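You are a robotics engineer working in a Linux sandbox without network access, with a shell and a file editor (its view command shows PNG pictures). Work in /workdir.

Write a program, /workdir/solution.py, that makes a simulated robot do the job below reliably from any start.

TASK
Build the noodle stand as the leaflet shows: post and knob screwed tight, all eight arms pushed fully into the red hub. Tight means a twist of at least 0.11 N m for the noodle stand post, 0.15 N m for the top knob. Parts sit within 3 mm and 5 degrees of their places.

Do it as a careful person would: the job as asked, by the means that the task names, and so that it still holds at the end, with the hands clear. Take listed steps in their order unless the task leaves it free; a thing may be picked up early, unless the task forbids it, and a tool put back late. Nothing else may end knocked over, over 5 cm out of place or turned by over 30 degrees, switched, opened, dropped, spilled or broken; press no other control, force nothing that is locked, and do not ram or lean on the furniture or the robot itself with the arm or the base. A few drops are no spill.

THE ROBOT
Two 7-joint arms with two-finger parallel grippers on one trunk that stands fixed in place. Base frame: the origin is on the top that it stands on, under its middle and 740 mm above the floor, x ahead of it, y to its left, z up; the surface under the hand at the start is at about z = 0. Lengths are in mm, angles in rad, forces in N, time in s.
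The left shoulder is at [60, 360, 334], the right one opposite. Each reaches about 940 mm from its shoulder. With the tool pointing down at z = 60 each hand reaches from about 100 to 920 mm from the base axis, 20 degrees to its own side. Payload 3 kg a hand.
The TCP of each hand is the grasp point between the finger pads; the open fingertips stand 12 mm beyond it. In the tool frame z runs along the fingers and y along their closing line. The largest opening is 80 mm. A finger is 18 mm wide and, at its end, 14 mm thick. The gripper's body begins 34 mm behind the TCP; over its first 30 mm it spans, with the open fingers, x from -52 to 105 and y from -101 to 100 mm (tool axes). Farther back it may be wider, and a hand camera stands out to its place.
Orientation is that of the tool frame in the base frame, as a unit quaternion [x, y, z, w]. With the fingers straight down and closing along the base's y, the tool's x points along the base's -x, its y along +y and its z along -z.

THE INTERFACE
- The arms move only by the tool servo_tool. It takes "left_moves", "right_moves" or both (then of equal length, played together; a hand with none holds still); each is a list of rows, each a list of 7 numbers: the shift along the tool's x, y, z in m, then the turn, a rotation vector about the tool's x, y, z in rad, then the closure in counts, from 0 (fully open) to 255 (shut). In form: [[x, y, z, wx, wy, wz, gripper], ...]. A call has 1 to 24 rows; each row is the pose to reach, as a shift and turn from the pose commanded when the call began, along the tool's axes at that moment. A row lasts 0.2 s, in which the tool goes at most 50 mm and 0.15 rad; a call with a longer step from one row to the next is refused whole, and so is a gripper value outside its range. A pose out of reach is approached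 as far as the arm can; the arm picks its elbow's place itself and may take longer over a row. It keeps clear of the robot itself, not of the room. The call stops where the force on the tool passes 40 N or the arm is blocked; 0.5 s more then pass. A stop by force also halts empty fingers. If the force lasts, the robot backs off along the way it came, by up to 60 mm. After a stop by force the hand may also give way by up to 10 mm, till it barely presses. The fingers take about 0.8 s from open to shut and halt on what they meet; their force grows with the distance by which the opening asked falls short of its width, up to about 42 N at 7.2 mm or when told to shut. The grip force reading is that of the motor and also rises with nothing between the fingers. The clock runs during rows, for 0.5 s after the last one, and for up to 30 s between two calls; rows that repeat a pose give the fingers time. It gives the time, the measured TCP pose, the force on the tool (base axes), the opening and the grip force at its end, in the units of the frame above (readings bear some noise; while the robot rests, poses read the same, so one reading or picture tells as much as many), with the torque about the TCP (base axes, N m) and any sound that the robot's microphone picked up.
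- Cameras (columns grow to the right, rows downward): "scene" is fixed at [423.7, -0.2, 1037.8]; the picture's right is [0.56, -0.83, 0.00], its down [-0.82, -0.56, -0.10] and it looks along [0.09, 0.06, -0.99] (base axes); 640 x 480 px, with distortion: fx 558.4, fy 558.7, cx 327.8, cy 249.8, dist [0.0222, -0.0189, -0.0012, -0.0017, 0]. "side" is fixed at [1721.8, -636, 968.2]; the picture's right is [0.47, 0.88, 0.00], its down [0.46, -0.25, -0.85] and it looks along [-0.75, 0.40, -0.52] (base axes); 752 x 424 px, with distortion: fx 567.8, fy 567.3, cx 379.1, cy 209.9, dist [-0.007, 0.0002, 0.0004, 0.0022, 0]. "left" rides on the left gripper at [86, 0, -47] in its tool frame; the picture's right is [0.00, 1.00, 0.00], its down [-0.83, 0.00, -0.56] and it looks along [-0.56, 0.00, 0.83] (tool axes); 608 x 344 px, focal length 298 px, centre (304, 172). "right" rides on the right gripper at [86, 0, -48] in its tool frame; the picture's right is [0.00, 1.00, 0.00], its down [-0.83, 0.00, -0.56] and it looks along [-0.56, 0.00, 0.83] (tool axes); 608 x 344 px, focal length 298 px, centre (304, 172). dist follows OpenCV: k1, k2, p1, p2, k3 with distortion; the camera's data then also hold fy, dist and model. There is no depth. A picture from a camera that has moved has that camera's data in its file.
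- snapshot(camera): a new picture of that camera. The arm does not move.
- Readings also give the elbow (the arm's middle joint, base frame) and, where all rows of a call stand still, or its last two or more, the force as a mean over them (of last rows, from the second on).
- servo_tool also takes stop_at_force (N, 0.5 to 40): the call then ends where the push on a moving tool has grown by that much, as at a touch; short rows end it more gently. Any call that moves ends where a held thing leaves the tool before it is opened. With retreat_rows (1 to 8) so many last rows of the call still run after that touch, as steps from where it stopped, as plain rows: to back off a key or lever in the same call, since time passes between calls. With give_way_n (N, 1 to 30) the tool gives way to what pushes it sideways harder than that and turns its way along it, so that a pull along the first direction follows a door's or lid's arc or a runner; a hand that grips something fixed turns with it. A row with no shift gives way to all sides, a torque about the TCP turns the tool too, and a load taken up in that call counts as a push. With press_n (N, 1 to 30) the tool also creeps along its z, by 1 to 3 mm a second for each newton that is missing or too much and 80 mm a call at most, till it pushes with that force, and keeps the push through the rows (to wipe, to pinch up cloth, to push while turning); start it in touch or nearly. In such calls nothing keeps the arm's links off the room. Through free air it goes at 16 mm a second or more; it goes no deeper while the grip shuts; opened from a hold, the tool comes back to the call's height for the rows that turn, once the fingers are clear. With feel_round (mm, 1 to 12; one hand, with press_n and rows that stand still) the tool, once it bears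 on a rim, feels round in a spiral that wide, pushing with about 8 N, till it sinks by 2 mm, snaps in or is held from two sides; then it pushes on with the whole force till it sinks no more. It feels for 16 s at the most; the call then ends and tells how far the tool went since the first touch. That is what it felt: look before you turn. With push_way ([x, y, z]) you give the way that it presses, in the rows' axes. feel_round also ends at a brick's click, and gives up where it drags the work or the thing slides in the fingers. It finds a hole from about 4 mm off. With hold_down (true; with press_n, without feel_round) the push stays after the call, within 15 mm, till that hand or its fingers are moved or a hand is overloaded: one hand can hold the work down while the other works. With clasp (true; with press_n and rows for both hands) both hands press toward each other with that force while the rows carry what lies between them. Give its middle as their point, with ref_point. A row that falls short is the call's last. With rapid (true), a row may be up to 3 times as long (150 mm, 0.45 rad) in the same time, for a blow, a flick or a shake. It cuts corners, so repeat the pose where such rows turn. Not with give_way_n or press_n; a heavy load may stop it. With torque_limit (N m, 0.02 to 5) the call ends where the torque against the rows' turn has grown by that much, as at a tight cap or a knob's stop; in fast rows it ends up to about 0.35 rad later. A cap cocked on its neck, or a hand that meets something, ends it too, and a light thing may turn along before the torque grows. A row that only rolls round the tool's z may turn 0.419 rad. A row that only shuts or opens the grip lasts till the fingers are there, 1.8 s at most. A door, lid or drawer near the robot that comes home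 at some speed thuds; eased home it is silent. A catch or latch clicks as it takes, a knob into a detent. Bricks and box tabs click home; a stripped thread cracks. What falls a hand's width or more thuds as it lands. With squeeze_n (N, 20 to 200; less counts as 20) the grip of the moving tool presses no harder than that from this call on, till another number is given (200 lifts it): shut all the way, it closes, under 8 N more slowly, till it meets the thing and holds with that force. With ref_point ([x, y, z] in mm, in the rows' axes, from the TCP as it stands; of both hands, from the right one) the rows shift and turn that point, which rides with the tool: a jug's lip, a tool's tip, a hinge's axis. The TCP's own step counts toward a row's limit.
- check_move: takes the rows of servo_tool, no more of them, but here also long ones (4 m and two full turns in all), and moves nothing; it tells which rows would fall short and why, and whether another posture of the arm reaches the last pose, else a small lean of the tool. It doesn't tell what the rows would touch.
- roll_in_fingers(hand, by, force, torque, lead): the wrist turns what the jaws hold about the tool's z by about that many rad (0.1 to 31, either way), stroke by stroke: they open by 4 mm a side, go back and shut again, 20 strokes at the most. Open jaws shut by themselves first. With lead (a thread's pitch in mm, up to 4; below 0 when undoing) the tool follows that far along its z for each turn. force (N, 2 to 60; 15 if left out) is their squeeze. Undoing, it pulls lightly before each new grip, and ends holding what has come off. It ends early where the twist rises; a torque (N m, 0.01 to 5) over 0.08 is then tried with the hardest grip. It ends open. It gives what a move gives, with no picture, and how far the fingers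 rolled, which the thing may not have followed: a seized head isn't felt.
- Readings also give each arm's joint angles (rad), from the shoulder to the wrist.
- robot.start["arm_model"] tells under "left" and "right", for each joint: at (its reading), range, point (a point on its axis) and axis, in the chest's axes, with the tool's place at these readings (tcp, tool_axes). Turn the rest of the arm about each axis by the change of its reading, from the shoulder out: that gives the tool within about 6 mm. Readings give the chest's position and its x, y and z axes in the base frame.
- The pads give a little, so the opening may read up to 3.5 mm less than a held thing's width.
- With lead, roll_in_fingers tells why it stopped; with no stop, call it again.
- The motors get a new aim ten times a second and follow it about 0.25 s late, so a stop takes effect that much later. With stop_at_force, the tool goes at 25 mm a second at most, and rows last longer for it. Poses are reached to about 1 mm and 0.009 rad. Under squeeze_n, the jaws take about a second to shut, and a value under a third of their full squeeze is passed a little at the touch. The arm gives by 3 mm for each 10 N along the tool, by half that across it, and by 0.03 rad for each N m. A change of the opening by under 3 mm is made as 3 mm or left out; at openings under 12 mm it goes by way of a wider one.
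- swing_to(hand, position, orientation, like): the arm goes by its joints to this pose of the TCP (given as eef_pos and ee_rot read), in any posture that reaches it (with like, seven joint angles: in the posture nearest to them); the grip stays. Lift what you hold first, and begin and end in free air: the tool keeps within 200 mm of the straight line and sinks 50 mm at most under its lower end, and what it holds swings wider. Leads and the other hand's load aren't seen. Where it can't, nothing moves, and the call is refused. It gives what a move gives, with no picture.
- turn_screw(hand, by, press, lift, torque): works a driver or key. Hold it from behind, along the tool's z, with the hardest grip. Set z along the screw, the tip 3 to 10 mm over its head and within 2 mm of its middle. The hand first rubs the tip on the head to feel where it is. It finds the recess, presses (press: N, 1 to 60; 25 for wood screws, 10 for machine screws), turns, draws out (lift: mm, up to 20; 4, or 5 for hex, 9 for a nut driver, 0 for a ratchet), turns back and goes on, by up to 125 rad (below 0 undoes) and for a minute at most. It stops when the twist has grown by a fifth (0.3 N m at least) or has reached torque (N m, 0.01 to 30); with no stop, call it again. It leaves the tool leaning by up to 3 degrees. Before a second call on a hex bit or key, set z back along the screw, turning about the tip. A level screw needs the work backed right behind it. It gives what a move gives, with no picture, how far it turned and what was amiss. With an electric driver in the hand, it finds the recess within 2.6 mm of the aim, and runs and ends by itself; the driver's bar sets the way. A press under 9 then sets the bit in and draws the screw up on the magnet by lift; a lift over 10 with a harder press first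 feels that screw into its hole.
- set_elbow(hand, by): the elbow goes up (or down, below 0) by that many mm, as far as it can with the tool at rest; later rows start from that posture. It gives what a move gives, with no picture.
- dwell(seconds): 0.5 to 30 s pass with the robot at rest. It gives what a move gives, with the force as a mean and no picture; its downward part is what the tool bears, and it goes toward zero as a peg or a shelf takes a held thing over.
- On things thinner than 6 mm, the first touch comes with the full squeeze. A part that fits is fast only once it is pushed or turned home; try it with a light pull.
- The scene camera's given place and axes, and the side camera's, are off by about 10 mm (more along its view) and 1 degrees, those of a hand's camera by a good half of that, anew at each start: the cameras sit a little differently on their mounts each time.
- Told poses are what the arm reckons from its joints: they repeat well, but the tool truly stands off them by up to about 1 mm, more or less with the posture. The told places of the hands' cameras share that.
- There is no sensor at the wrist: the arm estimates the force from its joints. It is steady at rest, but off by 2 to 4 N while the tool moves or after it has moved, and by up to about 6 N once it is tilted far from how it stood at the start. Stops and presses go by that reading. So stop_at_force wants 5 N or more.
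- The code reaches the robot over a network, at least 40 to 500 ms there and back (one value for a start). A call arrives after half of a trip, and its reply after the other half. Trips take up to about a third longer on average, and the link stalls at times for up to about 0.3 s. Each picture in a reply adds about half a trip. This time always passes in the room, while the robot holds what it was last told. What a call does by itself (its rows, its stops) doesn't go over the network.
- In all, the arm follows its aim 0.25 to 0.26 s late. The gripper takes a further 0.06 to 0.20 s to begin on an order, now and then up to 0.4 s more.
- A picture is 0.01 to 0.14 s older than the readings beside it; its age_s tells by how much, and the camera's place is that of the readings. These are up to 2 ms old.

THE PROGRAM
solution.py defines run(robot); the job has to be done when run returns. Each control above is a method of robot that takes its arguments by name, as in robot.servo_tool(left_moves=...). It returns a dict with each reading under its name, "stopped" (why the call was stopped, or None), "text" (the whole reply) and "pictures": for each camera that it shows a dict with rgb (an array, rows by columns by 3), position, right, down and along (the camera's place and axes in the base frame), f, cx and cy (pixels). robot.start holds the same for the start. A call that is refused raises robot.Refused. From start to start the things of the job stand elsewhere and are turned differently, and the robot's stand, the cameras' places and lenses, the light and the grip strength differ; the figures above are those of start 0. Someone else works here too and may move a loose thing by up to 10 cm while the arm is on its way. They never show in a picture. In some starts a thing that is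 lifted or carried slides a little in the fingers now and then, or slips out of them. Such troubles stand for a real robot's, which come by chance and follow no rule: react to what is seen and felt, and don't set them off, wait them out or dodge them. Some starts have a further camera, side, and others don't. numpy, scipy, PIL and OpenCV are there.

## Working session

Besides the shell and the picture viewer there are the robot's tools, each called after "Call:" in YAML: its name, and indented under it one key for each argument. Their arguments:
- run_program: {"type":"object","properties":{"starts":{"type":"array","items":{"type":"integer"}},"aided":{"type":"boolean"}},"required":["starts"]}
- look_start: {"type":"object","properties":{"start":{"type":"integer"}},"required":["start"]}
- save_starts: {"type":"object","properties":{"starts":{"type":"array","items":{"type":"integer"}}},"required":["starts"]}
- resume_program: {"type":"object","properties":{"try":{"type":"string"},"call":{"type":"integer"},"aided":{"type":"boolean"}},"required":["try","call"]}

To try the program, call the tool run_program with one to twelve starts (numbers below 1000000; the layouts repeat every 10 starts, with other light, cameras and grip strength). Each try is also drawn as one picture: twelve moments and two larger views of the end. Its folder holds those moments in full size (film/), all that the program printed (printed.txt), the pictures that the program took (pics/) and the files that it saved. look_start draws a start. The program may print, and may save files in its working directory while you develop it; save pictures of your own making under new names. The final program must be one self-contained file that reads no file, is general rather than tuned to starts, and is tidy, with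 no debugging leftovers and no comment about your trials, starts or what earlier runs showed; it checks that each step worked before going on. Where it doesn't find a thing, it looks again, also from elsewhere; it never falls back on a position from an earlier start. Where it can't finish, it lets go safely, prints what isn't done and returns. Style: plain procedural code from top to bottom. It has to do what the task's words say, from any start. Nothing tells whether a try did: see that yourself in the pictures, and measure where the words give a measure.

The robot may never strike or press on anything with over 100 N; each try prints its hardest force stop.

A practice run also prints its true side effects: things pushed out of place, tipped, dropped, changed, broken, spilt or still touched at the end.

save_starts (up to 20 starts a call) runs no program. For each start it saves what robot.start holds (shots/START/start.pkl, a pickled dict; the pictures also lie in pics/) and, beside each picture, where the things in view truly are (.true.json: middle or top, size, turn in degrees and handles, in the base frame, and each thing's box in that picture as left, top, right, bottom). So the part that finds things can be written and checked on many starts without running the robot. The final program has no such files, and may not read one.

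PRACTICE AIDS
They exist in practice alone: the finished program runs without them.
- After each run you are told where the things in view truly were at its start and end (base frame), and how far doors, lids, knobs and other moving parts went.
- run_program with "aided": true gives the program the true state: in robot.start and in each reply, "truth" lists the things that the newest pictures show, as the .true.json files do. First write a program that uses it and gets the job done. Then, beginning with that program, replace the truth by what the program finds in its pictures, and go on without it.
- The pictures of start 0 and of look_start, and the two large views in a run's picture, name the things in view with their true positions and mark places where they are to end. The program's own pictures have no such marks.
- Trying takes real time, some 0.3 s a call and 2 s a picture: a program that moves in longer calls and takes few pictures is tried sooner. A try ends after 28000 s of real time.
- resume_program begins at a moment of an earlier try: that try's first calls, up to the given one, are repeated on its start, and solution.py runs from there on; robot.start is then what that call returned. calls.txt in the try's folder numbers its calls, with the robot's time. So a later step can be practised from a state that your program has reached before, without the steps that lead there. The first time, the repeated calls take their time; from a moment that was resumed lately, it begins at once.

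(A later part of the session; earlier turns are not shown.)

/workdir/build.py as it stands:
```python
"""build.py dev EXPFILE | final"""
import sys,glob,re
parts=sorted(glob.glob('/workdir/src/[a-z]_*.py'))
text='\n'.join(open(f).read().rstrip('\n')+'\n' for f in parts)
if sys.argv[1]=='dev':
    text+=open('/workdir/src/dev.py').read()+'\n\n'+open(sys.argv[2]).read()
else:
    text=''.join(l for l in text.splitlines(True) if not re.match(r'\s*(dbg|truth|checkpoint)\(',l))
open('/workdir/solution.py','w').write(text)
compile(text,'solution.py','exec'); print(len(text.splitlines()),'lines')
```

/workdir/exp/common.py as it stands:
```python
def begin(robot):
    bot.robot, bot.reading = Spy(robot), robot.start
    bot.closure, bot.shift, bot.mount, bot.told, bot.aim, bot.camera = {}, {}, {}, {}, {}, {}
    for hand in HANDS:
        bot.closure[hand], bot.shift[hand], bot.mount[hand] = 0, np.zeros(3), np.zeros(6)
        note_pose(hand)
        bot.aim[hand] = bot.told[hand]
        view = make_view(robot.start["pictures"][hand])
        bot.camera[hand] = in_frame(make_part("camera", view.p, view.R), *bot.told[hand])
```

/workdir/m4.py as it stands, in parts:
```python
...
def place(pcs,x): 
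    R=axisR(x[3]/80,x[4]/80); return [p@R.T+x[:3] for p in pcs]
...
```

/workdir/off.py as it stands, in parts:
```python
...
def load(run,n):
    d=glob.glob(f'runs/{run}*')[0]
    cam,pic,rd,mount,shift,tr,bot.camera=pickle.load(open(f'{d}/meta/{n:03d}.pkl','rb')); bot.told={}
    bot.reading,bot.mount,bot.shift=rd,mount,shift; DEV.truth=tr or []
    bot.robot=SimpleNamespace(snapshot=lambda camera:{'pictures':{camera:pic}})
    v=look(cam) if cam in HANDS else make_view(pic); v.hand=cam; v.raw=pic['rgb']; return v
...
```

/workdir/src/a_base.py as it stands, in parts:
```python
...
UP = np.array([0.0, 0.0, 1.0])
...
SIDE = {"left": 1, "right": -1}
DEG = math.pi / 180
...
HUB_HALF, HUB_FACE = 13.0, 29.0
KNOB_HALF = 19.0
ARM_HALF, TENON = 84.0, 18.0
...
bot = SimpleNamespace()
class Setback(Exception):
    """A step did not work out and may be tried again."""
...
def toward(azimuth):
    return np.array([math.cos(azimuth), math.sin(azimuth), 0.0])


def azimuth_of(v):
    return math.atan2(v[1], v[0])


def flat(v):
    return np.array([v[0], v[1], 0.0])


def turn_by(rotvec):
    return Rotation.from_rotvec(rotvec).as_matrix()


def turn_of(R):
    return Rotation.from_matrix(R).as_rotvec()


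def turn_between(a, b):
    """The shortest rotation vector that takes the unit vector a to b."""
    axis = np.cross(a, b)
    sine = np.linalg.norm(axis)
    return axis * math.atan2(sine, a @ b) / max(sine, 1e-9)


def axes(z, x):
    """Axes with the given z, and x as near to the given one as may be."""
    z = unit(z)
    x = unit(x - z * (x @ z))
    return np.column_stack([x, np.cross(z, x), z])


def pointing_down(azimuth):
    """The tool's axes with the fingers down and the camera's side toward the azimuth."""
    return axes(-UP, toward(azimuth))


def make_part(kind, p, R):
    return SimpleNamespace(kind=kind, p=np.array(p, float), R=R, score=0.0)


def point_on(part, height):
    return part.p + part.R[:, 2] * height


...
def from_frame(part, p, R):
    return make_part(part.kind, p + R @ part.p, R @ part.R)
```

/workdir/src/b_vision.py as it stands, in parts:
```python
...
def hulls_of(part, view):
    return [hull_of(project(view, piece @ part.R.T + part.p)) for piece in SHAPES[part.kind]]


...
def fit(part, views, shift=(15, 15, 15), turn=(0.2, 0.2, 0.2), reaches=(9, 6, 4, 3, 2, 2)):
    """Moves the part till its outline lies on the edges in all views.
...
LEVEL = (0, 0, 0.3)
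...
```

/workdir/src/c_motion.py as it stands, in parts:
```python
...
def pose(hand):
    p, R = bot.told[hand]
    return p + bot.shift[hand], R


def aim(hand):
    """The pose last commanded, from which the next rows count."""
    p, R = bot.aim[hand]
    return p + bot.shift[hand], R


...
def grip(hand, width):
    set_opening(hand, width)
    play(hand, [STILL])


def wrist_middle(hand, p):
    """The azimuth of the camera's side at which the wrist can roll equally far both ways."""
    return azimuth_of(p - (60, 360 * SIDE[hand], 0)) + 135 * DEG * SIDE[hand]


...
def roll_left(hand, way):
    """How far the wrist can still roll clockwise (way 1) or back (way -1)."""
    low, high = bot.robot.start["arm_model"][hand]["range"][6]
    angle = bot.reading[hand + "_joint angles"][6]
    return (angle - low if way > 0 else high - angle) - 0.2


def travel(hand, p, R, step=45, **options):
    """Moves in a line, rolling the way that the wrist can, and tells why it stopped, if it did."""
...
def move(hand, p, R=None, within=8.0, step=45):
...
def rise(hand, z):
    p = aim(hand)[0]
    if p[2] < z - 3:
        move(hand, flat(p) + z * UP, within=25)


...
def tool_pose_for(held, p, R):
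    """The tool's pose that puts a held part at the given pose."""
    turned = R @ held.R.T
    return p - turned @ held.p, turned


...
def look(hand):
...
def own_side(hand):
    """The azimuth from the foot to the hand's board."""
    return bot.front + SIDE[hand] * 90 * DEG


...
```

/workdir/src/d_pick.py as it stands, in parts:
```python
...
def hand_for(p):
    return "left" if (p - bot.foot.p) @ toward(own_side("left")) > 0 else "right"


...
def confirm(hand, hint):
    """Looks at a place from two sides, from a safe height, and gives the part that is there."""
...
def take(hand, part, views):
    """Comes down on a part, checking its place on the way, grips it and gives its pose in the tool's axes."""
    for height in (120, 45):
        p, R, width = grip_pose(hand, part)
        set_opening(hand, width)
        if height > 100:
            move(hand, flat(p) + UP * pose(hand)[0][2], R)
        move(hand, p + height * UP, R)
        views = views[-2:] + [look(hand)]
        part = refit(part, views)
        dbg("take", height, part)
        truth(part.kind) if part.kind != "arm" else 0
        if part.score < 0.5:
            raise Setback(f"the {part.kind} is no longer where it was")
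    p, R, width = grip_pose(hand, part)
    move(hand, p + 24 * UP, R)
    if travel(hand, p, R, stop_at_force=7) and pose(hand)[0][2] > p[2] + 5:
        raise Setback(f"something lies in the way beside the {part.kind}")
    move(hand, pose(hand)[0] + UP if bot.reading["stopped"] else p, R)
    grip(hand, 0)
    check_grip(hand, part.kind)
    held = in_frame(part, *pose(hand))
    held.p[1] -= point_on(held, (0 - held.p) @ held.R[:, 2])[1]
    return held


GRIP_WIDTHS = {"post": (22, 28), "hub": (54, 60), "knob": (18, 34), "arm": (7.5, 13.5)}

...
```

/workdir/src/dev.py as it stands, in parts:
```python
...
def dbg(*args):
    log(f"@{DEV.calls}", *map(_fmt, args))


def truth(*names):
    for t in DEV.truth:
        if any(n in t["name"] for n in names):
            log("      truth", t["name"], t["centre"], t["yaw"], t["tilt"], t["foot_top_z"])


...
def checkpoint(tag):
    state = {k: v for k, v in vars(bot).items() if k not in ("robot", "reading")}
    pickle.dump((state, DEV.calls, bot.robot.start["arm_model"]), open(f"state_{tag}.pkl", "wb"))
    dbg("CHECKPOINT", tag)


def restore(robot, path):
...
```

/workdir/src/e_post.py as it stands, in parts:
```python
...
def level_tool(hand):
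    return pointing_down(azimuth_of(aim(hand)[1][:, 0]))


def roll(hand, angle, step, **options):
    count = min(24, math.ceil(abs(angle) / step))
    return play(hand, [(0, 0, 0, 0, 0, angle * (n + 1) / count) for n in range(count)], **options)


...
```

View /workdir/start0/pics/000_scene.png

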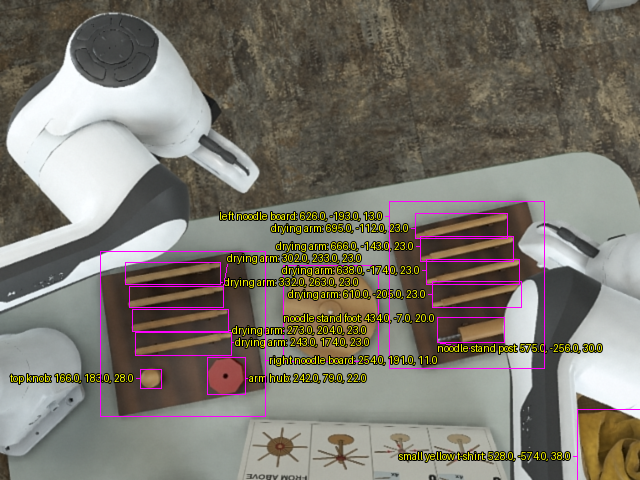

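View /workdir/runs/015_start3/film.png

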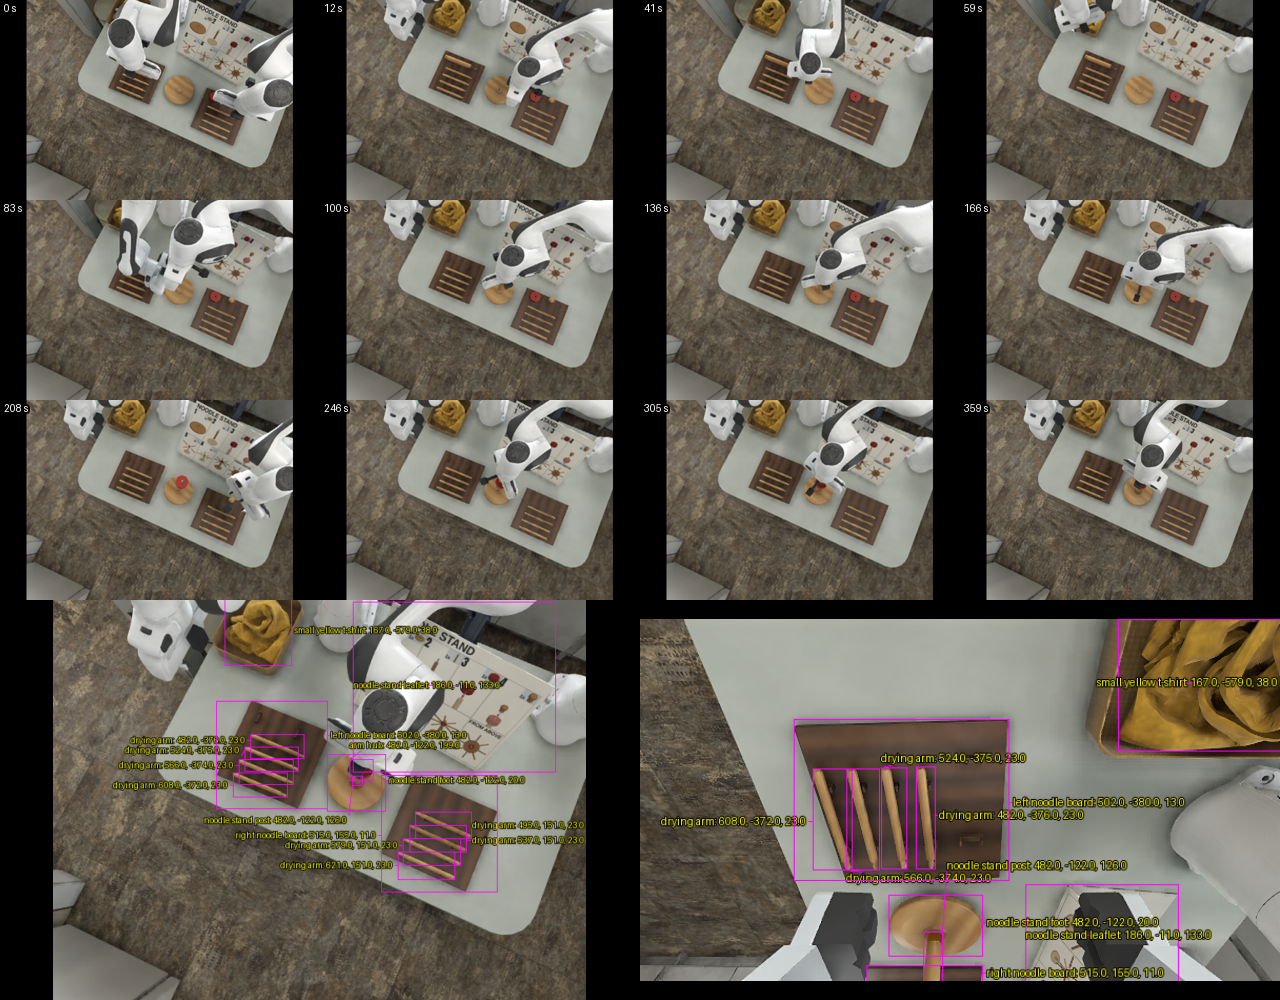

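```bash
cd /workdir && ls runs runs/015_start3 && tail -30 runs/015_start3/log.txt | cut -c1-260 && python3 -c "
import json
d=json.load(open('shots/3/pics/000_scene.true.json'))
print(type(d))
for t in (d if isinstance(d,list) else d.get('things',d)): print(t)
" | cut -c1-400
```

```text
runs:
002_start4
003_start3
004_start4
005_start3
006_start3
007_start3
008_start0
008_start2
008_start3
008_start5
009_start0
009_start2
010_start2
011_start0
012_start0
013_start3
014_start3
015_start3

runs/015_start3:
calls.txt
film
film.png
log.txt
meta
pics
printed.txt
solution.py
state_hub.pkl
state_knob.pkl
state_post.pkl
state_survey.pkl
@196 twist -0.020
   197 snap left
      truth noodle stand foot [479.0, -122.0, 20.0] 77.0 0 [0.0, 40.0]
      truth top knob [479.0, -122.0, 232.0] -153.0 0 [213.0, 251.0]
   198 332.4 l1 [479.2, -121.7, 241.1] F[1.0, 0.1, -2.0] T[0.0, 0.32, 0.16] w42.6 q-2.834  | 
   199 335.9 l14 [478.9, -121.7, 241.6] F[-0.6, 0.5, 0.1] T[-0.08, -0.35, 0.16] w42.6 q1.569  | 
   200 336.7 l1 [479.0, -121.8, 242.5] F[-0.1, 0.0, 0.0] T[-0.04, -0.26, 0.14] w42.6 q1.564  | 
   201 338.3 l1 [479.5, -121.6, 242.4] F[-0.2, 0.9, -0.6] T[-0.03, -0.35, 0.18] w30.6 q1.564  | 
   202 343.7 l24 [480.2, -121.9, 241.0] F[1.1, 0.9, 9.8] T[-0.09, -0.02, -0.04] w30.6 q-2.826 {'press_n': 9, 'torque_limit': 0.4} | 
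   203 345.4 l1 [480.3, -121.9, 240.9] F[0.6, 0.2, 0.2] T[-0.14, -0.02, -0.04] w42.6 q-2.826  | 
@203 twist 0.000
   204 snap left
      truth noodle stand foot [481.0, -122.0, 20.0] 76.0 0 [0.0, 40.0]
      truth top knob [481.0, -122.0, 231.0] -63.0 0 [212.0, 250.0]
   205 346.4 l1 [479.1, -121.4, 241.0] F[0.5, -0.4, 0.3] T[-0.06, -0.01, -0.06] w42.6 q-2.827  | 
   206 349.9 l14 [479.3, -121.3, 241.1] F[0.8, 0.2, 1.3] T[0.03, -0.26, 0.15] w42.6 q1.564  | 
   207 350.8 l1 [480.0, -122.1, 241.5] F[0.8, 0.0, 1.0] T[0.0, -0.14, 0.15] w42.6 q1.557  | 
   208 352.0 l1 [480.7, -121.9, 241.8] F[3.1, 0.8, 0.7] T[-0.08, -0.12, 0.17] w30.6 q1.557  | 
   209 354.8 l24 [480.3, -122.1, 237.3] F[0.1, 0.9, 0.0] T[0.0, -0.02, 0.21] w30.6 q0.356 {'press_n': 9, 'torque_limit': 0.4} | stopped in row 7 (left hand): the torque grew by the amount asked; the commanded pose is now the measured one
   210 357.5 l10 [482.0, -122.5, 235.5] F[-3.0, 3.0, 12.1] T[-0.18, -0.11, 0.42] w30.6 q0.169 {'press_n': 13} | 
   211 358.9 l1 [482.0, -122.3, 235.5] F[-0.7, 0.6, 0.1] T[-0.18, -0.14, 0.18] w42.6 q0.168  | 
@211 twist 0.240
   212 snap left
      truth noodle stand foot [482.0, -122.0, 20.0] 71.0 0 [0.0, 40.0]
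      truth top knob [482.0, -122.0, 231.0] -91.0 0 [212.0, 250.0]
   213 snap left
      truth noodle stand foot [482.0, -122.0, 20.0] 71.0 0 [0.0, 40.0]
      truth arm hub [482.0, -122.0, 199.0] 175.0 0 [186.0, 212.0]
      truth top knob [482.0, -122.0, 231.0] -91.0 0 [212.0, 250.0]
@213 CHECKPOINT knob
<class 'dict'>
{'name': 'noodle stand foot', 'centre': [475.0, -120.0, 20.0], 'size': [170.0, 170.0, 40.0], 'yaw': 82.0, 'tilt': 0, 'foot_top_z': [0.0, 40.0], 'box': [331, 182, 401, 251]}
{'name': 'arm hub', 'centre': [427.0, 85.0, 22.0], 'size': [58.0, 58.0, 26.0], 'yaw': 90.0, 'tilt': 0, 'foot_top_z': [9.0, 35.0], 'box': [438, 218, 457, 246]}
{'name': 'drying arm', 'centre': [609.0, -372.0, 23.0], 'size': [12.0, 12.0, 168.0], 'yaw': 2.0, 'tilt': 90, 'foot_top_z': [16.0, 30.0], 'box': [216, 207, 280, 236]}
{'name': 'drying arm', 'centre': [567.0, -374.0, 23.0], 'size': [12.0, 12.0, 168.0], 'yaw': 2.0, 'tilt': 90, 'foot_top_z': [16.0, 30.0], 'box': [223, 192, 288, 221]}
{'name': 'drying arm', 'centre': [525.0, -375.0, 23.0], 'size': [12.0, 12.0, 168.0], 'yaw': 2.0, 'tilt': 90, 'foot_top_z': [16.0, 30.0], 'box': [230, 176, 294, 206]}
{'name': 'drying arm', 'centre': [483.0, -376.0, 23.0], 'size': [12.0, 12.0, 168.0], 'yaw': 2.0, 'tilt': 90, 'foot_top_z': [16.0, 30.0], 'box': [260, 169, 301, 190]}
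{'name': 'drying arm', 'centre': [621.0, 151.0, 23.0], 'size': [12.0, 12.0, 168.0], 'yaw': 180.0, 'tilt': 90, 'foot_top_z': [16.0, 30.0], 'box': [414, 302, 482, 335]}
{'name': 'drying arm', 'centre': [579.0, 151.0, 23.0], 'size': [12.0, 12.0, 168.0], 'yaw': 180.0, 'tilt': 90, 'foot_top_z': [16.0, 30.0], 'box': [420, 286, 489, 318]}
{'name': 'drying arm', 'centre': [537.0, 151.0, 23.0], 'size': [12.0, 12.0, 168.0], 'yaw': 180.0, 'tilt': 90, 'foot_top_z': [16.0, 30.0], 'box': [428, 270, 496, 302]}
{'name': 'drying arm', 'centre': [495.0, 151.0, 23.0], 'size': [12.0, 12.0, 168.0], 'yaw': 180.0, 'tilt': 90, 'foot_top_z': [16.0, 30.0], 'box': [435, 254, 501, 286]}
{'name': 'noodle stand post', 'centre': [422.0, -387.0, 30.0], 'size': [26.0, 26.0, 200.0], 'yaw': 2.0, 'tilt': 90, 'foot_top_z': [16.0, 44.0]}
{'name': 'top knob', 'centre': [409.0, 176.0, 28.0], 'size': [32.0, 32.0, 38.0], 'yaw': 72.0, 'tilt': 0, 'foot_top_z': [9.0, 47.0]}
{'name': 'right noodle board', 'centre': [515.0, 155.0, 11.0], 'size': [260.0, 250.0, 21.0], 'yaw': 90.0, 'tilt': 0, 'foot_top_z': [0.0, 21.0], 'box': [394, 210, 524, 350]}
{'name': 'left noodle board', 'centre': [503.0, -380.0, 13.0], 'size': [260.0, 250.0, 26.0], 'yaw': 92.0, 'tilt': 0, 'foot_top_z': [0.0, 26.0], 'box': [196, 140, 333, 251]}
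{'name': 'noodle stand leaflet', 'centre': [186.0, -11.0, 133.0], 'size': [420.0, 193.0, 265.0], 'yaw': 84.0, 'tilt': 0, 'foot_top_z': [0.0, 265.0], 'box': [360, 2, 583, 206]}
```

```bash
cd /workdir && python3 -c "
import pickle,numpy as np
s=pickle.load(open('shots/3/start.pkl','rb'))
for h in ('left','right'):
    m=s['arm_model'][h]
    for k,v in m.items(): print(h,k,np.round(v,2).tolist())
    print(s[h+'_ee_rot'], s[h+'_eef_pos'])
"; grep -v snap runs/015_start3/log.txt | sed -n 1,32p | cut -c1-200
```

```text
left at [0.36, -0.07, 0.13, 2.18, 0.01, 1.03, 0.49]
left range [[-2.86, 2.86], [-1.73, 1.73], [-2.86, 2.86], [0.1, 3.04], [-2.86, 2.86], [-0.58, 3.12], [-3.65, 2.08]]
left point [[60.0, 360.0, 0.0], [60.0, 360.0, 0.0], [40.6, 367.2, 315.4], [113.2, 328.4, 320.7], [441.3, 154.7, 192.6], [441.3, 154.7, 192.6], [519.1, 113.7, 85.5]]
left axis [[0.0, 0.0, -1.0], [0.35, 0.94, 0.0], [0.06, -0.02, -1.0], [0.47, 0.88, 0.01], [-0.76, 0.4, 0.52], [0.47, 0.88, -0.0], [0.0, 0.0, 1.0]]
   1 3.2 l13 [430.0, 560.5, 310.0] F[0.5, 0.2, -0.8] T[0.05, -0.1, 0.17] w80.0 q-1.838  | 
   2 6.5 r13 [429.8, -560.6, 309.4] F[-0.8, 0.7, 1.0] T[0.08, -0.08, -0.03] w80.0 q-1.902  | 
   4 11.1 l14 [471.9, -43.3, 310.1] F[-0.1, -0.3, 0.0] T[0.01, -0.39, 0.02] w80.0 q-0.742  | 
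   5 12.4 l3 [471.7, -43.5, 188.2] F[0.5, 0.2, 0.1] T[-0.13, 0.11, 0.12] w80.0 q-0.709  | 
   7 15.7 l12 [424.6, -166.0, 186.1] F[0.2, -1.2, -0.2] T[0.08, -0.26, 0.08] w80.0 q0.564  | 
   9 19.9 l13 [521.1, -126.1, 158.5] F[0.1, 0.6, -0.7] T[-0.2, -0.32, -0.01] w80.0 q-0.546  | 
   11 22.8 l10 [459.6, -21.4, 121.1] F[-0.1, 0.3, 0.0] T[-0.07, -0.2, 0.21] w80.0 q-1.66  | 
   13 26.1 l12 [515.2, -171.5, 164.8] F[0.6, 0.7, -0.1] T[-0.12, -0.14, 0.01] w80.0 q-1.834  | 
   15 28.2 l6 [477.9, -112.6, 103.8] F[-0.8, 0.9, 1.1] T[-0.23, -0.05, -0.03] w80.0 q-1.407  | 
@16 calibrate left [ 3.69 -1.6   7.32] [-0.43  0.06 -0.45] <foot [ 475.41 -119.01    0.1 ] z[-0.0, 0.0, 1.0] xaz0.0 s0.80>
   17 30.2 l5 [479.0, -112.9, 310.3] F[-0.5, 0.0, 0.2] T[-0.12, -0.18, 0.07] w80.0 q-1.494  | 
   18 34.0 l15 [430.8, 560.8, 309.9] F[-0.4, 0.5, -0.1] T[-0.06, -0.24, 0.1] w80.0 q-1.932  | 
   19 36.4 r9 [477.6, -177.1, 309.7] F[-2.7, -1.5, 1.4] T[0.27, -0.24, 0.05] w80.0 q-1.161  | 
   20 37.7 r3 [477.1, -178.0, 188.3] F[-0.6, -0.6, 1.2] T[0.25, -0.09, 0.11] w80.0 q-1.134  | 
   22 41.0 r12 [463.8, -194.3, 186.5] F[-1.0, -0.7, 2.9] T[0.22, -0.08, -0.06] w80.0 q0.014  | 
   24 44.5 r13 [420.0, -120.0, 159.2] F[-1.1, -0.7, 1.1] T[0.17, -0.08, -0.04] w80.0 q-0.632  | 
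   26 47.3 r10 [551.9, -181.3, 121.6] F[0.0, -1.0, 1.0] T[0.22, -0.09, -0.11] w80.0 q-2.14  | 
   28 50.6 r12 [492.5, -191.5, 166.7] F[-0.6, -0.8, -0.2] T[0.11, -0.13, 0.0] w80.0 q-2.501  | 
   30 52.7 r6 [476.5, -132.9, 102.7] F[-1.3, -0.8, 0.2] T[0.2, -0.22, 0.0] w80.0 q-1.848  | 
@31 calibrate right [-4.48  7.1   5.42] [ 0.31 -0.12 -0.1 ] <foot [ 474.31 -120.51   -0.62] z[0.0, -0.0, 1.0] xaz0.0 s0.86>
@31 survey 1.378 <foot [ 475.41 -119.01    0.  ] z[0.0, 0.0, 1.0] xaz0.0 s0.00> {'left': array([ 0. ,  0. , -0.1]), 'right': array([1.1 , 1.5 , 0.62])} [  3.01 -16.5    0.  ]
@31 CHECKPOINT survey
   32 55.2 r5 [476.1, -133.3, 309.1] F[-0.5, 0.0, -0.4] T[0.0, -0.08, -0.09] w80.0 q-2.026  | 
   33 58.8 r15 [366.5, -467.2, 268.6] F[-2.0, 0.3, 0.5] T[0.05, -0.16, -0.1] w80.0 q-1.063  | 
   35 61.9 r11 [456.7, -482.6, 268.1] F[-1.9, -0.5, 0.6] T[0.11, -0.16, -0.04] w80.0 q-2.173  | 
@36 confirm <post [ 423.69 -410.01   24.  ] z[-0.037, 0.999, 0.005] xaz-91.7 s0.91> [<post [ 423.2  -405.6    30.29] z[-0.036, 0.999, -0.001] xaz5.1 s0.82>]
   37 63.9 r5 [422.1, -407.6, 267.9] F[-1.2, -1.3, 0.4] T[0.31, -0.22, 0.04] w46.0 q-1.74  | 
   38 65.1 r3 [422.3, -407.2, 150.2] F[-1.2, 0.1, -0.1] T[0.02, -0.09, 0.07] w46.0 q-1.735  | 
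@39 take 120 <post [ 423.4  -405.53   29.84] z[-0.037, 0.999, -0.004] xaz19.4 s0.80>
      truth noodle stand post [422.0, -387.0, 30.0] 2.0 90 [16.0, 44.0]
   40 66.4 r2 [422.8, -406.7, 74.1] F[-1.3, 0.8, 1.2] T[0.01, -0.28, 0.05] w46.0 q-1.723  | 
@41 take 45 <post [ 423.45 -405.56   29.43] z[-0.036, 0.999, 0.003] xaz-0.9 s0.77>Traceback (most recent call last):
  File "<string>", line 6, in <module>
    for k,v in m.items(): print(h,k,np.round(v,2).tolist())
                                    ~~~~~~~~^^^^^
    return _wrapfunc(a, 'round', decimals=decimals, out=out)
    return _wrapit(obj, method, *args, **kwds)
    result = getattr(arr, method)(*args, **kwds)
numpy._core._exceptions._UFuncOutputCastingError: Cannot cast ufunc 'multiply' output from dtype('float64') to dtype('bool') with casting rule 'same_kind'
```

```bash
cd /workdir && python3 - <<'E'
import re
s=open('src/c_motion.py').read()
s=s.replace("return (angle - low if way > 0 else high - angle) - 0.2","return (angle - low if way * SIDE[hand] > 0 else high - angle) - 0.2")
s=s.replace('''def wrist_middle(hand, p):
    """The azimuth of the camera's side at which the wrist can roll equally far both ways."""
    return azimuth_of(p - (60, 360 * SIDE[hand], 0)) + 135 * DEG * SIDE[hand]
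''','''def outward(hand, p):
    """The azimuth from the hand's shoulder to a place."""
    return azimuth_of(p - (60, 360 * SIDE[hand], 0))


def wrist_middle(hand, p):
    """The azimuth of the camera's side at which the wrist can roll equally far both ways."""
    return outward(hand, p) + 135 * DEG * SIDE[hand]
''')
open('src/c_motion.py','w').write(s)
s=open('src/d_pick.py').read()
s=s.replace('''        truth(part.kind) if part.kind != "arm" else 0\n''','')
s=s.replace('''    held.p[1] -= point_on(held, (0 - held.p) @ held.R[:, 2])[1]
    return held
''','''    held.p[1] -= point_on(held, (0 - held.p) @ held.R[:, 2])[1]
    if part.kind == "arm":
        held.p[1], held.R = 0.0, axes(held.R[:, 2] * (1, 0, 1), held.R[:, 0])
    return held
''')
open('src/d_pick.py','w').write(s)
E
cat > src/f_arms.py <<'E'

# ---------------------------------------------------------------- arms

KNOB_HEAD = 237.0


def see_hub(hand, hub, shift=4.0, view=None):
    """Measures the hub under the knob."""
    view = view or look(hand)
    knob = make_part("knob", hub.p + (HUB_HALF + KNOB_HALF) * UP, np.eye(3))
    view = SimpleNamespace(**{**vars(view), "hidden": view.hidden + hulls_of(knob, view)})
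    seen = fit(hub, [view], (shift, shift, 0.5), LEVEL, (14, 9, 6, 4, 3, 2, 2))
    dbg("hub", seen)
    if seen.score < 0.4:
        raise Setback("the hub is not seen on the stand")
    return seen


def leaning_on(azimuth):
    """The tool's axes when it comes down toward the azimuth at 45 degrees with the camera on top."""
    return axes(toward(azimuth) - UP, UP)
E
cat > exp/e7.py <<'E'
exec(open('/workdir/exp/common.py').read())
def run(robot):
    restore(robot, "/workdir/runs/015_start3/state_knob.pkl")
    H, I = "left", "right"
    hub = bot.hub; hub.p[:2] = bot.foot.p[:2]; hub.p[2] = 199
    A = outward(H, hub.p)
    grip(H, 70)
    head = lambda: flat(hub.p) + KNOB_HEAD*UP
    move(H, head() + 30*UP, level_tool(H))
    move(H, head() + 30*UP, pointing_down(A + 150*DEG))
    hub = see_hub(H, hub); truth("hub")
    angle = (azimuth_of(hub.R[:,0]) - A) % (45*DEG)
    dbg("A", A/DEG, "angle", angle/DEG)
    move(H, head(), pointing_down(A + 90*DEG + angle))
    grip(H, 0)
    roll(H, angle, 0.1)
    grip(H, 70)
    hub.R = axes(UP, toward(A))
    hub = see_hub(H, hub); truth("hub")
    hint = min([a for a in bot.hints["arm"] if hand_for(a.p) == I], key=lambda a: np.linalg.norm(a.p-hub.p))
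    part, views = confirm(I, hint)
    held = take(I, part, views); dbg("held", held)
    look(I); truth("drying")
    rise(I, 60); look(I)
    def at(r):
        way = toward(azimuth_of(hub.R[:,0]))
        R = pointing_down(azimuth_of(way))
        arm = from_frame(held, np.zeros(3), R)
        return tool_pose_for(held, hub.p + way*(r+ARM_HALF), turn_by(turn_between(arm.R[:,2], -way)) @ arm.R)
    move(I, aim(I)[0] + 40*toward(own_side(I)))
    rise(I, 199)
    move(I, *at(200)); move(I, *at(75))
    look(I)
    v1 = look(H); truth("drying")
    move(H, head() + 10*UP, pointing_down(A))
    move(H, head(), leaning_on(A))
    v2 = look(H)
    arm = from_frame(held, *pose(I)); dbg("arm by I", arm)
    dbg("arm by H", fit(arm, [v1, v2], (4,4,4), (.03,.03,.03)))
    hub = see_hub(H, hub, view=v2)
    grip(H, 0)
    hub = see_hub(H, hub); truth("hub")
    move(I, *at(34))
    look(H); look(I); truth("drying")
    bot.hub, bot.held = hub, held
    checkpoint("front")
    for r in range(32, 0, -2):
        stop = travel(I, *at(r))
        dbg(r, "holder F", bot.reading[H+"_contact_force"], bot.reading[H+"_eef_pos"])
        if r % 4 == 0: look(H)
        if stop or np.linalg.norm(bot.reading[I+"_contact_force"]) > 32: break
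    look(H); look(I); truth("drying","hub")
E
python3 build.py dev exp/e7.py
```

```text
988 lines
```

Call:
resume_program:
  try: "015_start3"
  call: 213
  aided: true

```text
start 3: the program crashed; ended at 395 s after 33 calls; force stops 0; side effects: nt arm3 is still touched; picture: runs/016_start3/film.png
truly, at the start (base frame, mm): noodle stand foot middle [475.0, -120.0, 20.0], turned 82.0 degrees; arm hub middle [427.0, 85.0, 22.0], turned 90.0 degrees; drying arm middle [609.0, -372.0, 23.0], turned 2.0 degrees; drying arm middle [567.0, -374.0, 23.0], turned 2.0 degrees; drying arm middle [525.0, -375.0, 23.0], turned 2.0 degrees; drying arm middle [483.0, -376.0, 23.0], turned 2.0 degrees; drying arm middle [621.0, 151.0, 23.0], turned 180.0 degrees; drying arm middle [579.0, 151.0, 23.0], turned 180.0 degrees; drying arm middle [537.0, 151.0, 23.0], turned 180.0 degrees; drying arm middle [495.0, 151.0, 23.0], turned 180.0 degrees; noodle stand post middle [422.0, -387.0, 30.0], turned 2.0 degrees; top knob middle [409.0, 176.0, 28.0], turned 72.0 degrees; right noodle board middle [515.0, 155.0, 11.0], turned 90.0 degrees; left noodle board middle [503.0, -380.0, 13.0], turned 92.0 degrees; noodle stand leaflet middle [186.0, -11.0, 133.0], turned 84.0 degrees
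truly, at the end (base frame, mm): noodle stand foot middle [482.0, -122.0, 20.0], turned 27.0 degrees; arm hub middle [483.0, -122.0, 199.0], turned 131.0 degrees; drying arm middle [608.0, -372.0, 23.0], turned 2.0 degrees; drying arm middle [566.0, -374.0, 23.0], turned 2.0 degrees; drying arm middle [524.0, -375.0, 23.0], turned 2.0 degrees; drying arm middle [585.0, -241.0, 199.0], turned 39.0 degrees; drying arm middle [621.0, 151.0, 23.0], turned -180.0 degrees; drying arm middle [579.0, 151.0, 23.0], turned -180.0 degrees; drying arm middle [537.0, 151.0, 23.0], turned -180.0 degrees; drying arm middle [495.0, 151.0, 23.0], turned -180.0 degrees; noodle stand post middle [482.0, -122.0, 126.0], turned 166.0 degrees; top knob middle [482.0, -122.0, 231.0], turned -135.0 degrees; left noodle board middle [502.0, -380.0, 13.0], turned 92.0 degrees; noodle stand leaflet middle [186.0, -11.0, 133.0], turned 84.0 degrees; right noodle board middle [515.0, 155.0, 11.0], turned 90.0 degrees
Traceback (most recent call last):
  File "solution.py", line 971, in run
    move(H, head() + 10*UP, pointing_down(A))
    ~~~~^^^^^^^^^^^^^^^^^^^^^^^^^^^^^^^^^^^^^
  File "solution.py", line 449, in move
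    raise Setback(f"the {hand} hand does not reach {np.round(p)}")
<run_path>.Setback: the left hand does not reach [ 483. -121.  247.]
```

```bash
cd /workdir && grep -v " snap " runs/016*/log.txt | grep -v "truth drying" | cut -c1-330; ls runs/016*/pics
```

```text
   214 360.6 l1 [481.9, -122.3, 235.4] F[-0.8, 0.6, 0.1] T[-0.17, -0.14, 0.17] w70.6 q0.168  | 
   215 361.5 l1 [480.3, -122.9, 260.7] F[0.0, 0.8, -0.1] T[-0.15, -0.14, 0.1] w70.6 q0.182  | 
   216 364.1 l10 [482.7, -121.7, 267.1] F[-0.1, 1.1, 0.4] T[-0.39, -0.11, 0.14] w70.6 q-0.939  | 
@217 hub <hub [ 481.99 -121.62  199.84] z[0.001, 0.004, 1.0] xaz85.4 s0.91>
      truth arm hub [482.0, -122.0, 199.0] 175.0 0 [186.0, 212.0]
@217 A -48.827 angle 44.227
   218 365.6 l3 [481.7, -121.3, 236.7] F[-0.6, 0.4, 0.3] T[0.03, -0.18, 0.05] w70.6 q-1.213  | 
   219 366.9 l1 [481.9, -121.4, 237.2] F[-1.4, 0.1, 0.8] T[0.05, -0.22, 0.05] w30.6 q-1.213  | 
   220 369.1 l8 [482.4, -120.7, 237.4] F[1.8, 0.6, -0.6] T[-0.27, -0.35, 0.21] w30.6 q-1.925  | 
   221 370.4 l1 [482.3, -120.8, 237.4] F[0.0, 0.1, -0.6] T[-0.24, -0.31, 0.2] w70.6 q-1.925  | 
@222 hub <hub [ 482.8  -120.88  199.91] z[-0.0, 0.0, 1.0] xaz-48.8 s0.98>
      truth arm hub [483.0, -122.0, 199.0] 131.0 0 [186.0, 212.0]
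   223 372.5 r6 [439.7, -440.3, 267.4] F[-1.3, 0.7, 0.9] T[0.01, -0.12, 0.11] w59.6 q-1.134  | 
   225 375.5 r11 [530.5, -438.7, 267.5] F[-1.5, -0.4, 1.0] T[0.13, -0.21, 0.04] w59.6 q-2.274  | 
@226 confirm <arm [ 485.1  -373.63   24.  ] z[-0.039, 0.999, 0.002] xaz-76.1 s0.94> [<arm [ 608.14 -371.47   23.83] z[-0.033, 0.999, -0.003] xaz94.9 s0.95>, <arm [ 524.16 -374.06   22.97] z[-0.033, 0.999, -0.006] xaz100.2 s0.92>, <arm [ 566.23 -372.82   22.81] z[-0.034, 0.999, 0.0] xaz-167.2 s0.89>, <arm [ 482.16 -375.78   22.93
   227 377.7 r6 [482.6, -413.5, 267.9] F[0.1, -0.4, 1.5] T[0.04, 0.01, -0.06] w27.6 q-1.74  | 
   228 379.0 r3 [483.0, -412.3, 143.4] F[-0.2, 0.3, 1.0] T[0.19, -0.12, -0.1] w27.6 q-1.717  | 
@229 take 120 <arm [ 482.18 -376.01   22.98] z[-0.034, 0.999, -0.007] xaz80.8 s0.89>
   230 380.3 r2 [482.9, -413.0, 68.0] F[-1.7, -1.9, 1.9] T[0.25, -0.19, 0.09] w27.6 q-1.649  | 
@231 take 45 <arm [ 482.27 -376.48   22.96] z[-0.036, 0.999, -0.009] xaz15.7 s0.89>
   232 381.4 r1 [482.3, -413.7, 46.9] F[-0.3, -1.6, 1.5] T[0.18, -0.02, -0.04] w27.6 q-1.63  | 
   233 383.0 r1 [482.2, -414.0, 22.4] F[-1.5, -0.8, 1.7] T[0.13, -0.16, 0.14] w27.6 q-1.611 {'stop_at_force': 7} | 
   234 383.8 r1 [482.2, -414.0, 22.6] F[-1.6, -0.9, 1.6] T[0.12, -0.17, 0.14] w27.6 q-1.611  | 
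   235 385.1 r1 [482.3, -414.0, 22.6] F[-1.5, -1.0, 1.6] T[0.15, -0.16, 0.13] w11.0 q-1.611  | 
@235 held <arm [-36.03   0.     0.11] z[-1.0, 0.0, 0.005] xaz-96.9 s0.00>
   237 386.1 r1 [482.1, -413.8, 59.1] F[-1.3, 0.2, 0.8] T[0.01, -0.19, 0.04] w11.0 q-1.635  | 
   239 387.2 r1 [483.3, -454.0, 58.6] F[-0.9, 0.3, -0.5] T[-0.03, -0.1, -0.04] w11.0 q-1.735  | 
   240 388.7 r4 [483.7, -453.7, 198.8] F[-0.5, -0.7, -0.3] T[0.19, 0.01, 0.09] w11.0 q-1.834  | 
   241 390.5 r6 [693.1, -362.5, 198.8] F[-2.5, 0.3, 1.1] T[0.17, -0.21, 0.09] w11.0 q-2.211  | 
   242 393.0 r3 [609.5, -268.6, 198.5] F[-1.7, -1.1, 0.5] T[0.28, -0.13, 0.0] w11.0 q-1.791  | 
   245 394.3 l13 [482.5, -121.4, 237.5] F[0.4, -0.4, 0.6] T[-0.03, -0.26, 0.32] w70.6 q-1.95  | left hand out of reach, approached as far as the arm can: row 1 (row 1: the arm would meet the other arm; short by 1.0 mm and 0.087 rad)
   246 395.1 l13 [482.5, -121.4, 237.5] F[0.5, -0.5, 0.5] T[-0.02, -0.26, 0.32] w70.6 q-1.95  | left hand out of reach, approached as far as the arm can: row 1 (row 1: the arm would meet the other arm; short by 1.0 mm and 0.122 rad)
250_left.json
250_left.png
255_left.json
255_left.png
260_left.json
260_left.png
262_right.json
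262_right.png
264_right.json
264_right.png
267_right.json
267_right.png
269_right.json
269_right.png
275_right.json
275_right.png
277_right.json
277_right.png
282_right.json
282_right.png
283_left.json
283_left.png
```

View /workdir/runs/016_start3/film.png

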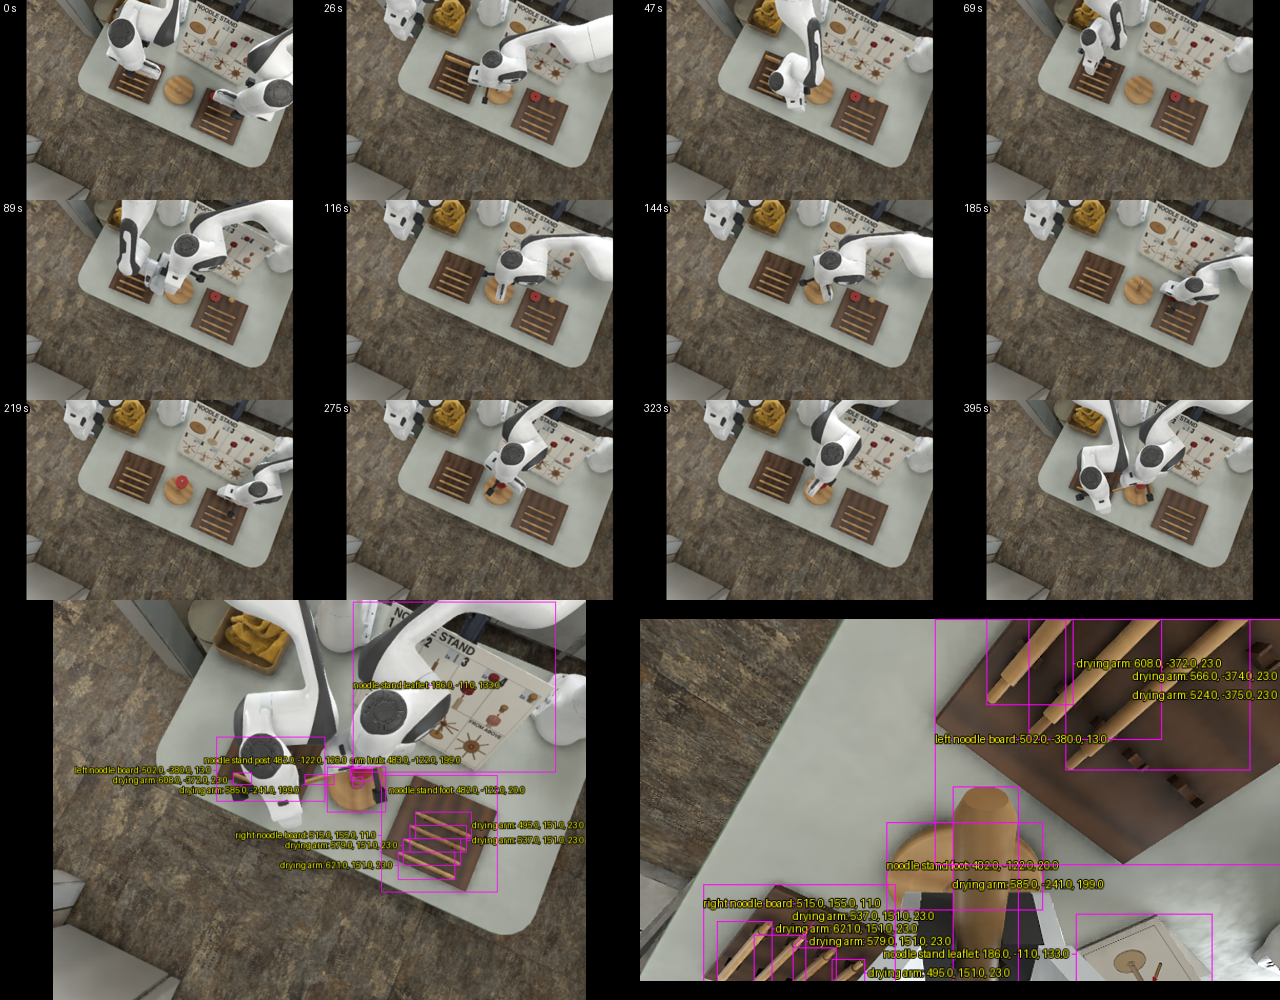

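```bash
cd /workdir && cat > exp/e7.py <<'E'
exec(open('/workdir/exp/common.py').read())
def probe(I, p, R, n=24):
    p0, R0 = aim(I)
    rows = [[*(R0.T@(p-p0)*k/n/1000).tolist(), *(turn_of(R0.T@R)*k/n).tolist(), bot.closure[I]] for k in range(1,n+1)]
    r = bot.robot.check_move(**{I+"_moves": rows})
    return r["text"][:260]
def run(robot):
    restore(robot, "/workdir/runs/015_start3/state_knob.pkl")
    H, I = "left", "right"
    hub = bot.hub; hub.p[:2] = bot.foot.p[:2]; hub.p[2] = 199
    A = outward(H, hub.p)
    grip(H, 70)
    head = lambda: flat(hub.p) + KNOB_HEAD*UP
    move(H, head() + 30*UP, level_tool(H))
    move(H, head() + 30*UP, pointing_down(A + 150*DEG))
    hub = see_hub(H, hub); truth("hub")
    angle = (azimuth_of(hub.R[:,0]) - A) % (45*DEG)
    dbg("A", A/DEG, "angle", angle/DEG)
    move(H, head(), pointing_down(A + 90*DEG + angle))
    grip(H, 0)
    roll(H, angle, 0.1)
    grip(H, 70)
    hub.R = axes(UP, toward(A))
    hub = see_hub(H, hub); truth("hub")
    move(H, head() + 10*UP, pointing_down(A))
    move(H, head(), leaning_on(A))
    hub = see_hub(H, hub); truth("hub")
    hint = min([a for a in bot.hints["arm"] if hand_for(a.p) == I], key=lambda a: np.linalg.norm(a.p-hub.p))
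    part, views = confirm(I, hint)
    held = take(I, part, views); dbg("held", held)
    def at(r):
        way = toward(azimuth_of(hub.R[:,0]))
        R = pointing_down(azimuth_of(way))
        arm = from_frame(held, np.zeros(3), R)
        return tool_pose_for(held, hub.p + way*(r+ARM_HALF), turn_by(turn_between(arm.R[:,2], -way)) @ arm.R)
    rise(I, 60)
    move(I, aim(I)[0] + 40*toward(own_side(I)))
    rise(I, 199)
    move(I, *at(240))
    bot.hub, bot.held = hub, held
    checkpoint("far")
    for lean in (45, 55, 60):
        move(H, head(), axes(toward(A)*math.sin(lean*DEG) - UP*math.cos(lean*DEG), UP))
        look(H)
        dbg("lean", lean, "camera top", probe(I, *at(0)))
    move(H, head() + 10*UP, pointing_down(A))
    move(H, head() + 10*UP, pointing_down(A+180*DEG))
    for lean in (0, 15, 25):
        move(H, head(), axes(toward(A)*math.sin(lean*DEG) - UP*math.cos(lean*DEG), -toward(A)))
        dbg("lean", lean, "camera back", probe(I, *at(0)))
E
python3 build.py dev exp/e7.py
```

```text
986 lines
```

Call:
resume_program:
  try: "015_start3"
  call: 213
  aided: true

```text
start 3: the program crashed; ended at 377 s after 12 calls; force stops 0; side effects: none; picture: runs/017_start3/film.png
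truly, at the start (base frame, mm): noodle stand foot middle [475.0, -120.0, 20.0], turned 82.0 degrees; arm hub middle [427.0, 85.0, 22.0], turned 90.0 degrees; drying arm middle [609.0, -372.0, 23.0], turned 2.0 degrees; drying arm middle [567.0, -374.0, 23.0], turned 2.0 degrees; drying arm middle [525.0, -375.0, 23.0], turned 2.0 degrees; drying arm middle [483.0, -376.0, 23.0], turned 2.0 degrees; drying arm middle [621.0, 151.0, 23.0], turned 180.0 degrees; drying arm middle [579.0, 151.0, 23.0], turned 180.0 degrees; drying arm middle [537.0, 151.0, 23.0], turned 180.0 degrees; drying arm middle [495.0, 151.0, 23.0], turned 180.0 degrees; noodle stand post middle [422.0, -387.0, 30.0], turned 2.0 degrees; top knob middle [409.0, 176.0, 28.0], turned 72.0 degrees; right noodle board middle [515.0, 155.0, 11.0], turned 90.0 degrees; left noodle board middle [503.0, -380.0, 13.0], turned 92.0 degrees; noodle stand leaflet middle [186.0, -11.0, 133.0], turned 84.0 degrees
truly, at the end (base frame, mm): noodle stand foot middle [481.0, -122.0, 20.0], turned 28.0 degrees; arm hub middle [482.0, -122.0, 199.0], turned 131.0 degrees; drying arm middle [608.0, -372.0, 23.0], turned 2.0 degrees; drying arm middle [566.0, -374.0, 23.0], turned 2.0 degrees; drying arm middle [524.0, -375.0, 23.0], turned 2.0 degrees; drying arm middle [482.0, -376.0, 23.0], turned 2.0 degrees; drying arm middle [621.0, 151.0, 23.0], turned -180.0 degrees; drying arm middle [579.0, 151.0, 23.0], turned -180.0 degrees; drying arm middle [537.0, 151.0, 23.0], turned -180.0 degrees; drying arm middle [495.0, 151.0, 23.0], turned -180.0 degrees; noodle stand post middle [481.0, -122.0, 126.0], turned 166.0 degrees; top knob middle [481.0, -122.0, 231.0], turned -134.0 degrees; noodle stand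 leaflet middle [186.0, -11.0, 133.0], turned 84.0 degrees; left noodle board middle [502.0, -380.0, 13.0], turned 92.0 degrees; right noodle board middle [515.0, 155.0, 11.0], turned 90.0 degrees; small yellow t-shirt middle [167.0, -579.0, 38.0], its own corners (two of the hem, then the upper outer ends) [[167.0, -568.0, 27.0], [153.0, -586.0, 5.0], [226.0, -602.0, 5.0], [85.0, -620.0, 7.0]], the middle of its top edge [160.0, -641.0, 5.0], 18% lying open
Traceback (most recent call last):
  File "solution.py", line 962, in run
    move(H, head(), leaning_on(A))
    ~~~~^^^^^^^^^^^^^^^^^^^^^^^^^^
  File "solution.py", line 449, in move
    raise Setback(f"the {hand} hand does not reach {np.round(p)}")
<run_path>.Setback: the left hand does not reach [ 482. -121.  237.]
```

```bash
cd /workdir && grep -v " snap " runs/017*/log.txt | grep -v "truth drying" | tail -n +13 | grep -v " r[0-9]" | cut -c1-330
```

```text
   223 373.9 l13 [481.9, -121.0, 247.0] F[1.0, 0.2, 0.4] T[-0.19, 0.04, 0.01] w69.5 q-3.374  | 
   224 376.0 l7 [481.2, -121.7, 240.5] F[0.0, -0.1, 0.7] T[-0.01, 0.07, 0.1] w69.5 q-3.662  | left hand out of reach, approached as far as the arm can: row 7 (row 7: joint 3, 7 at its end (1 is at the shoulder); short by 4.0 mm and 0.14 rad)
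   225 376.8 l2 [480.4, -122.2, 242.0] F[0.0, 1.1, 1.1] T[-0.13, 0.15, 0.08] w69.5 q-3.649  | left hand out of reach, approached as far as the arm can: row 1 (row 1: joint 3, 7 at its end (1 is at the shoulder); short by 3.0 mm and 0.052 rad)
```

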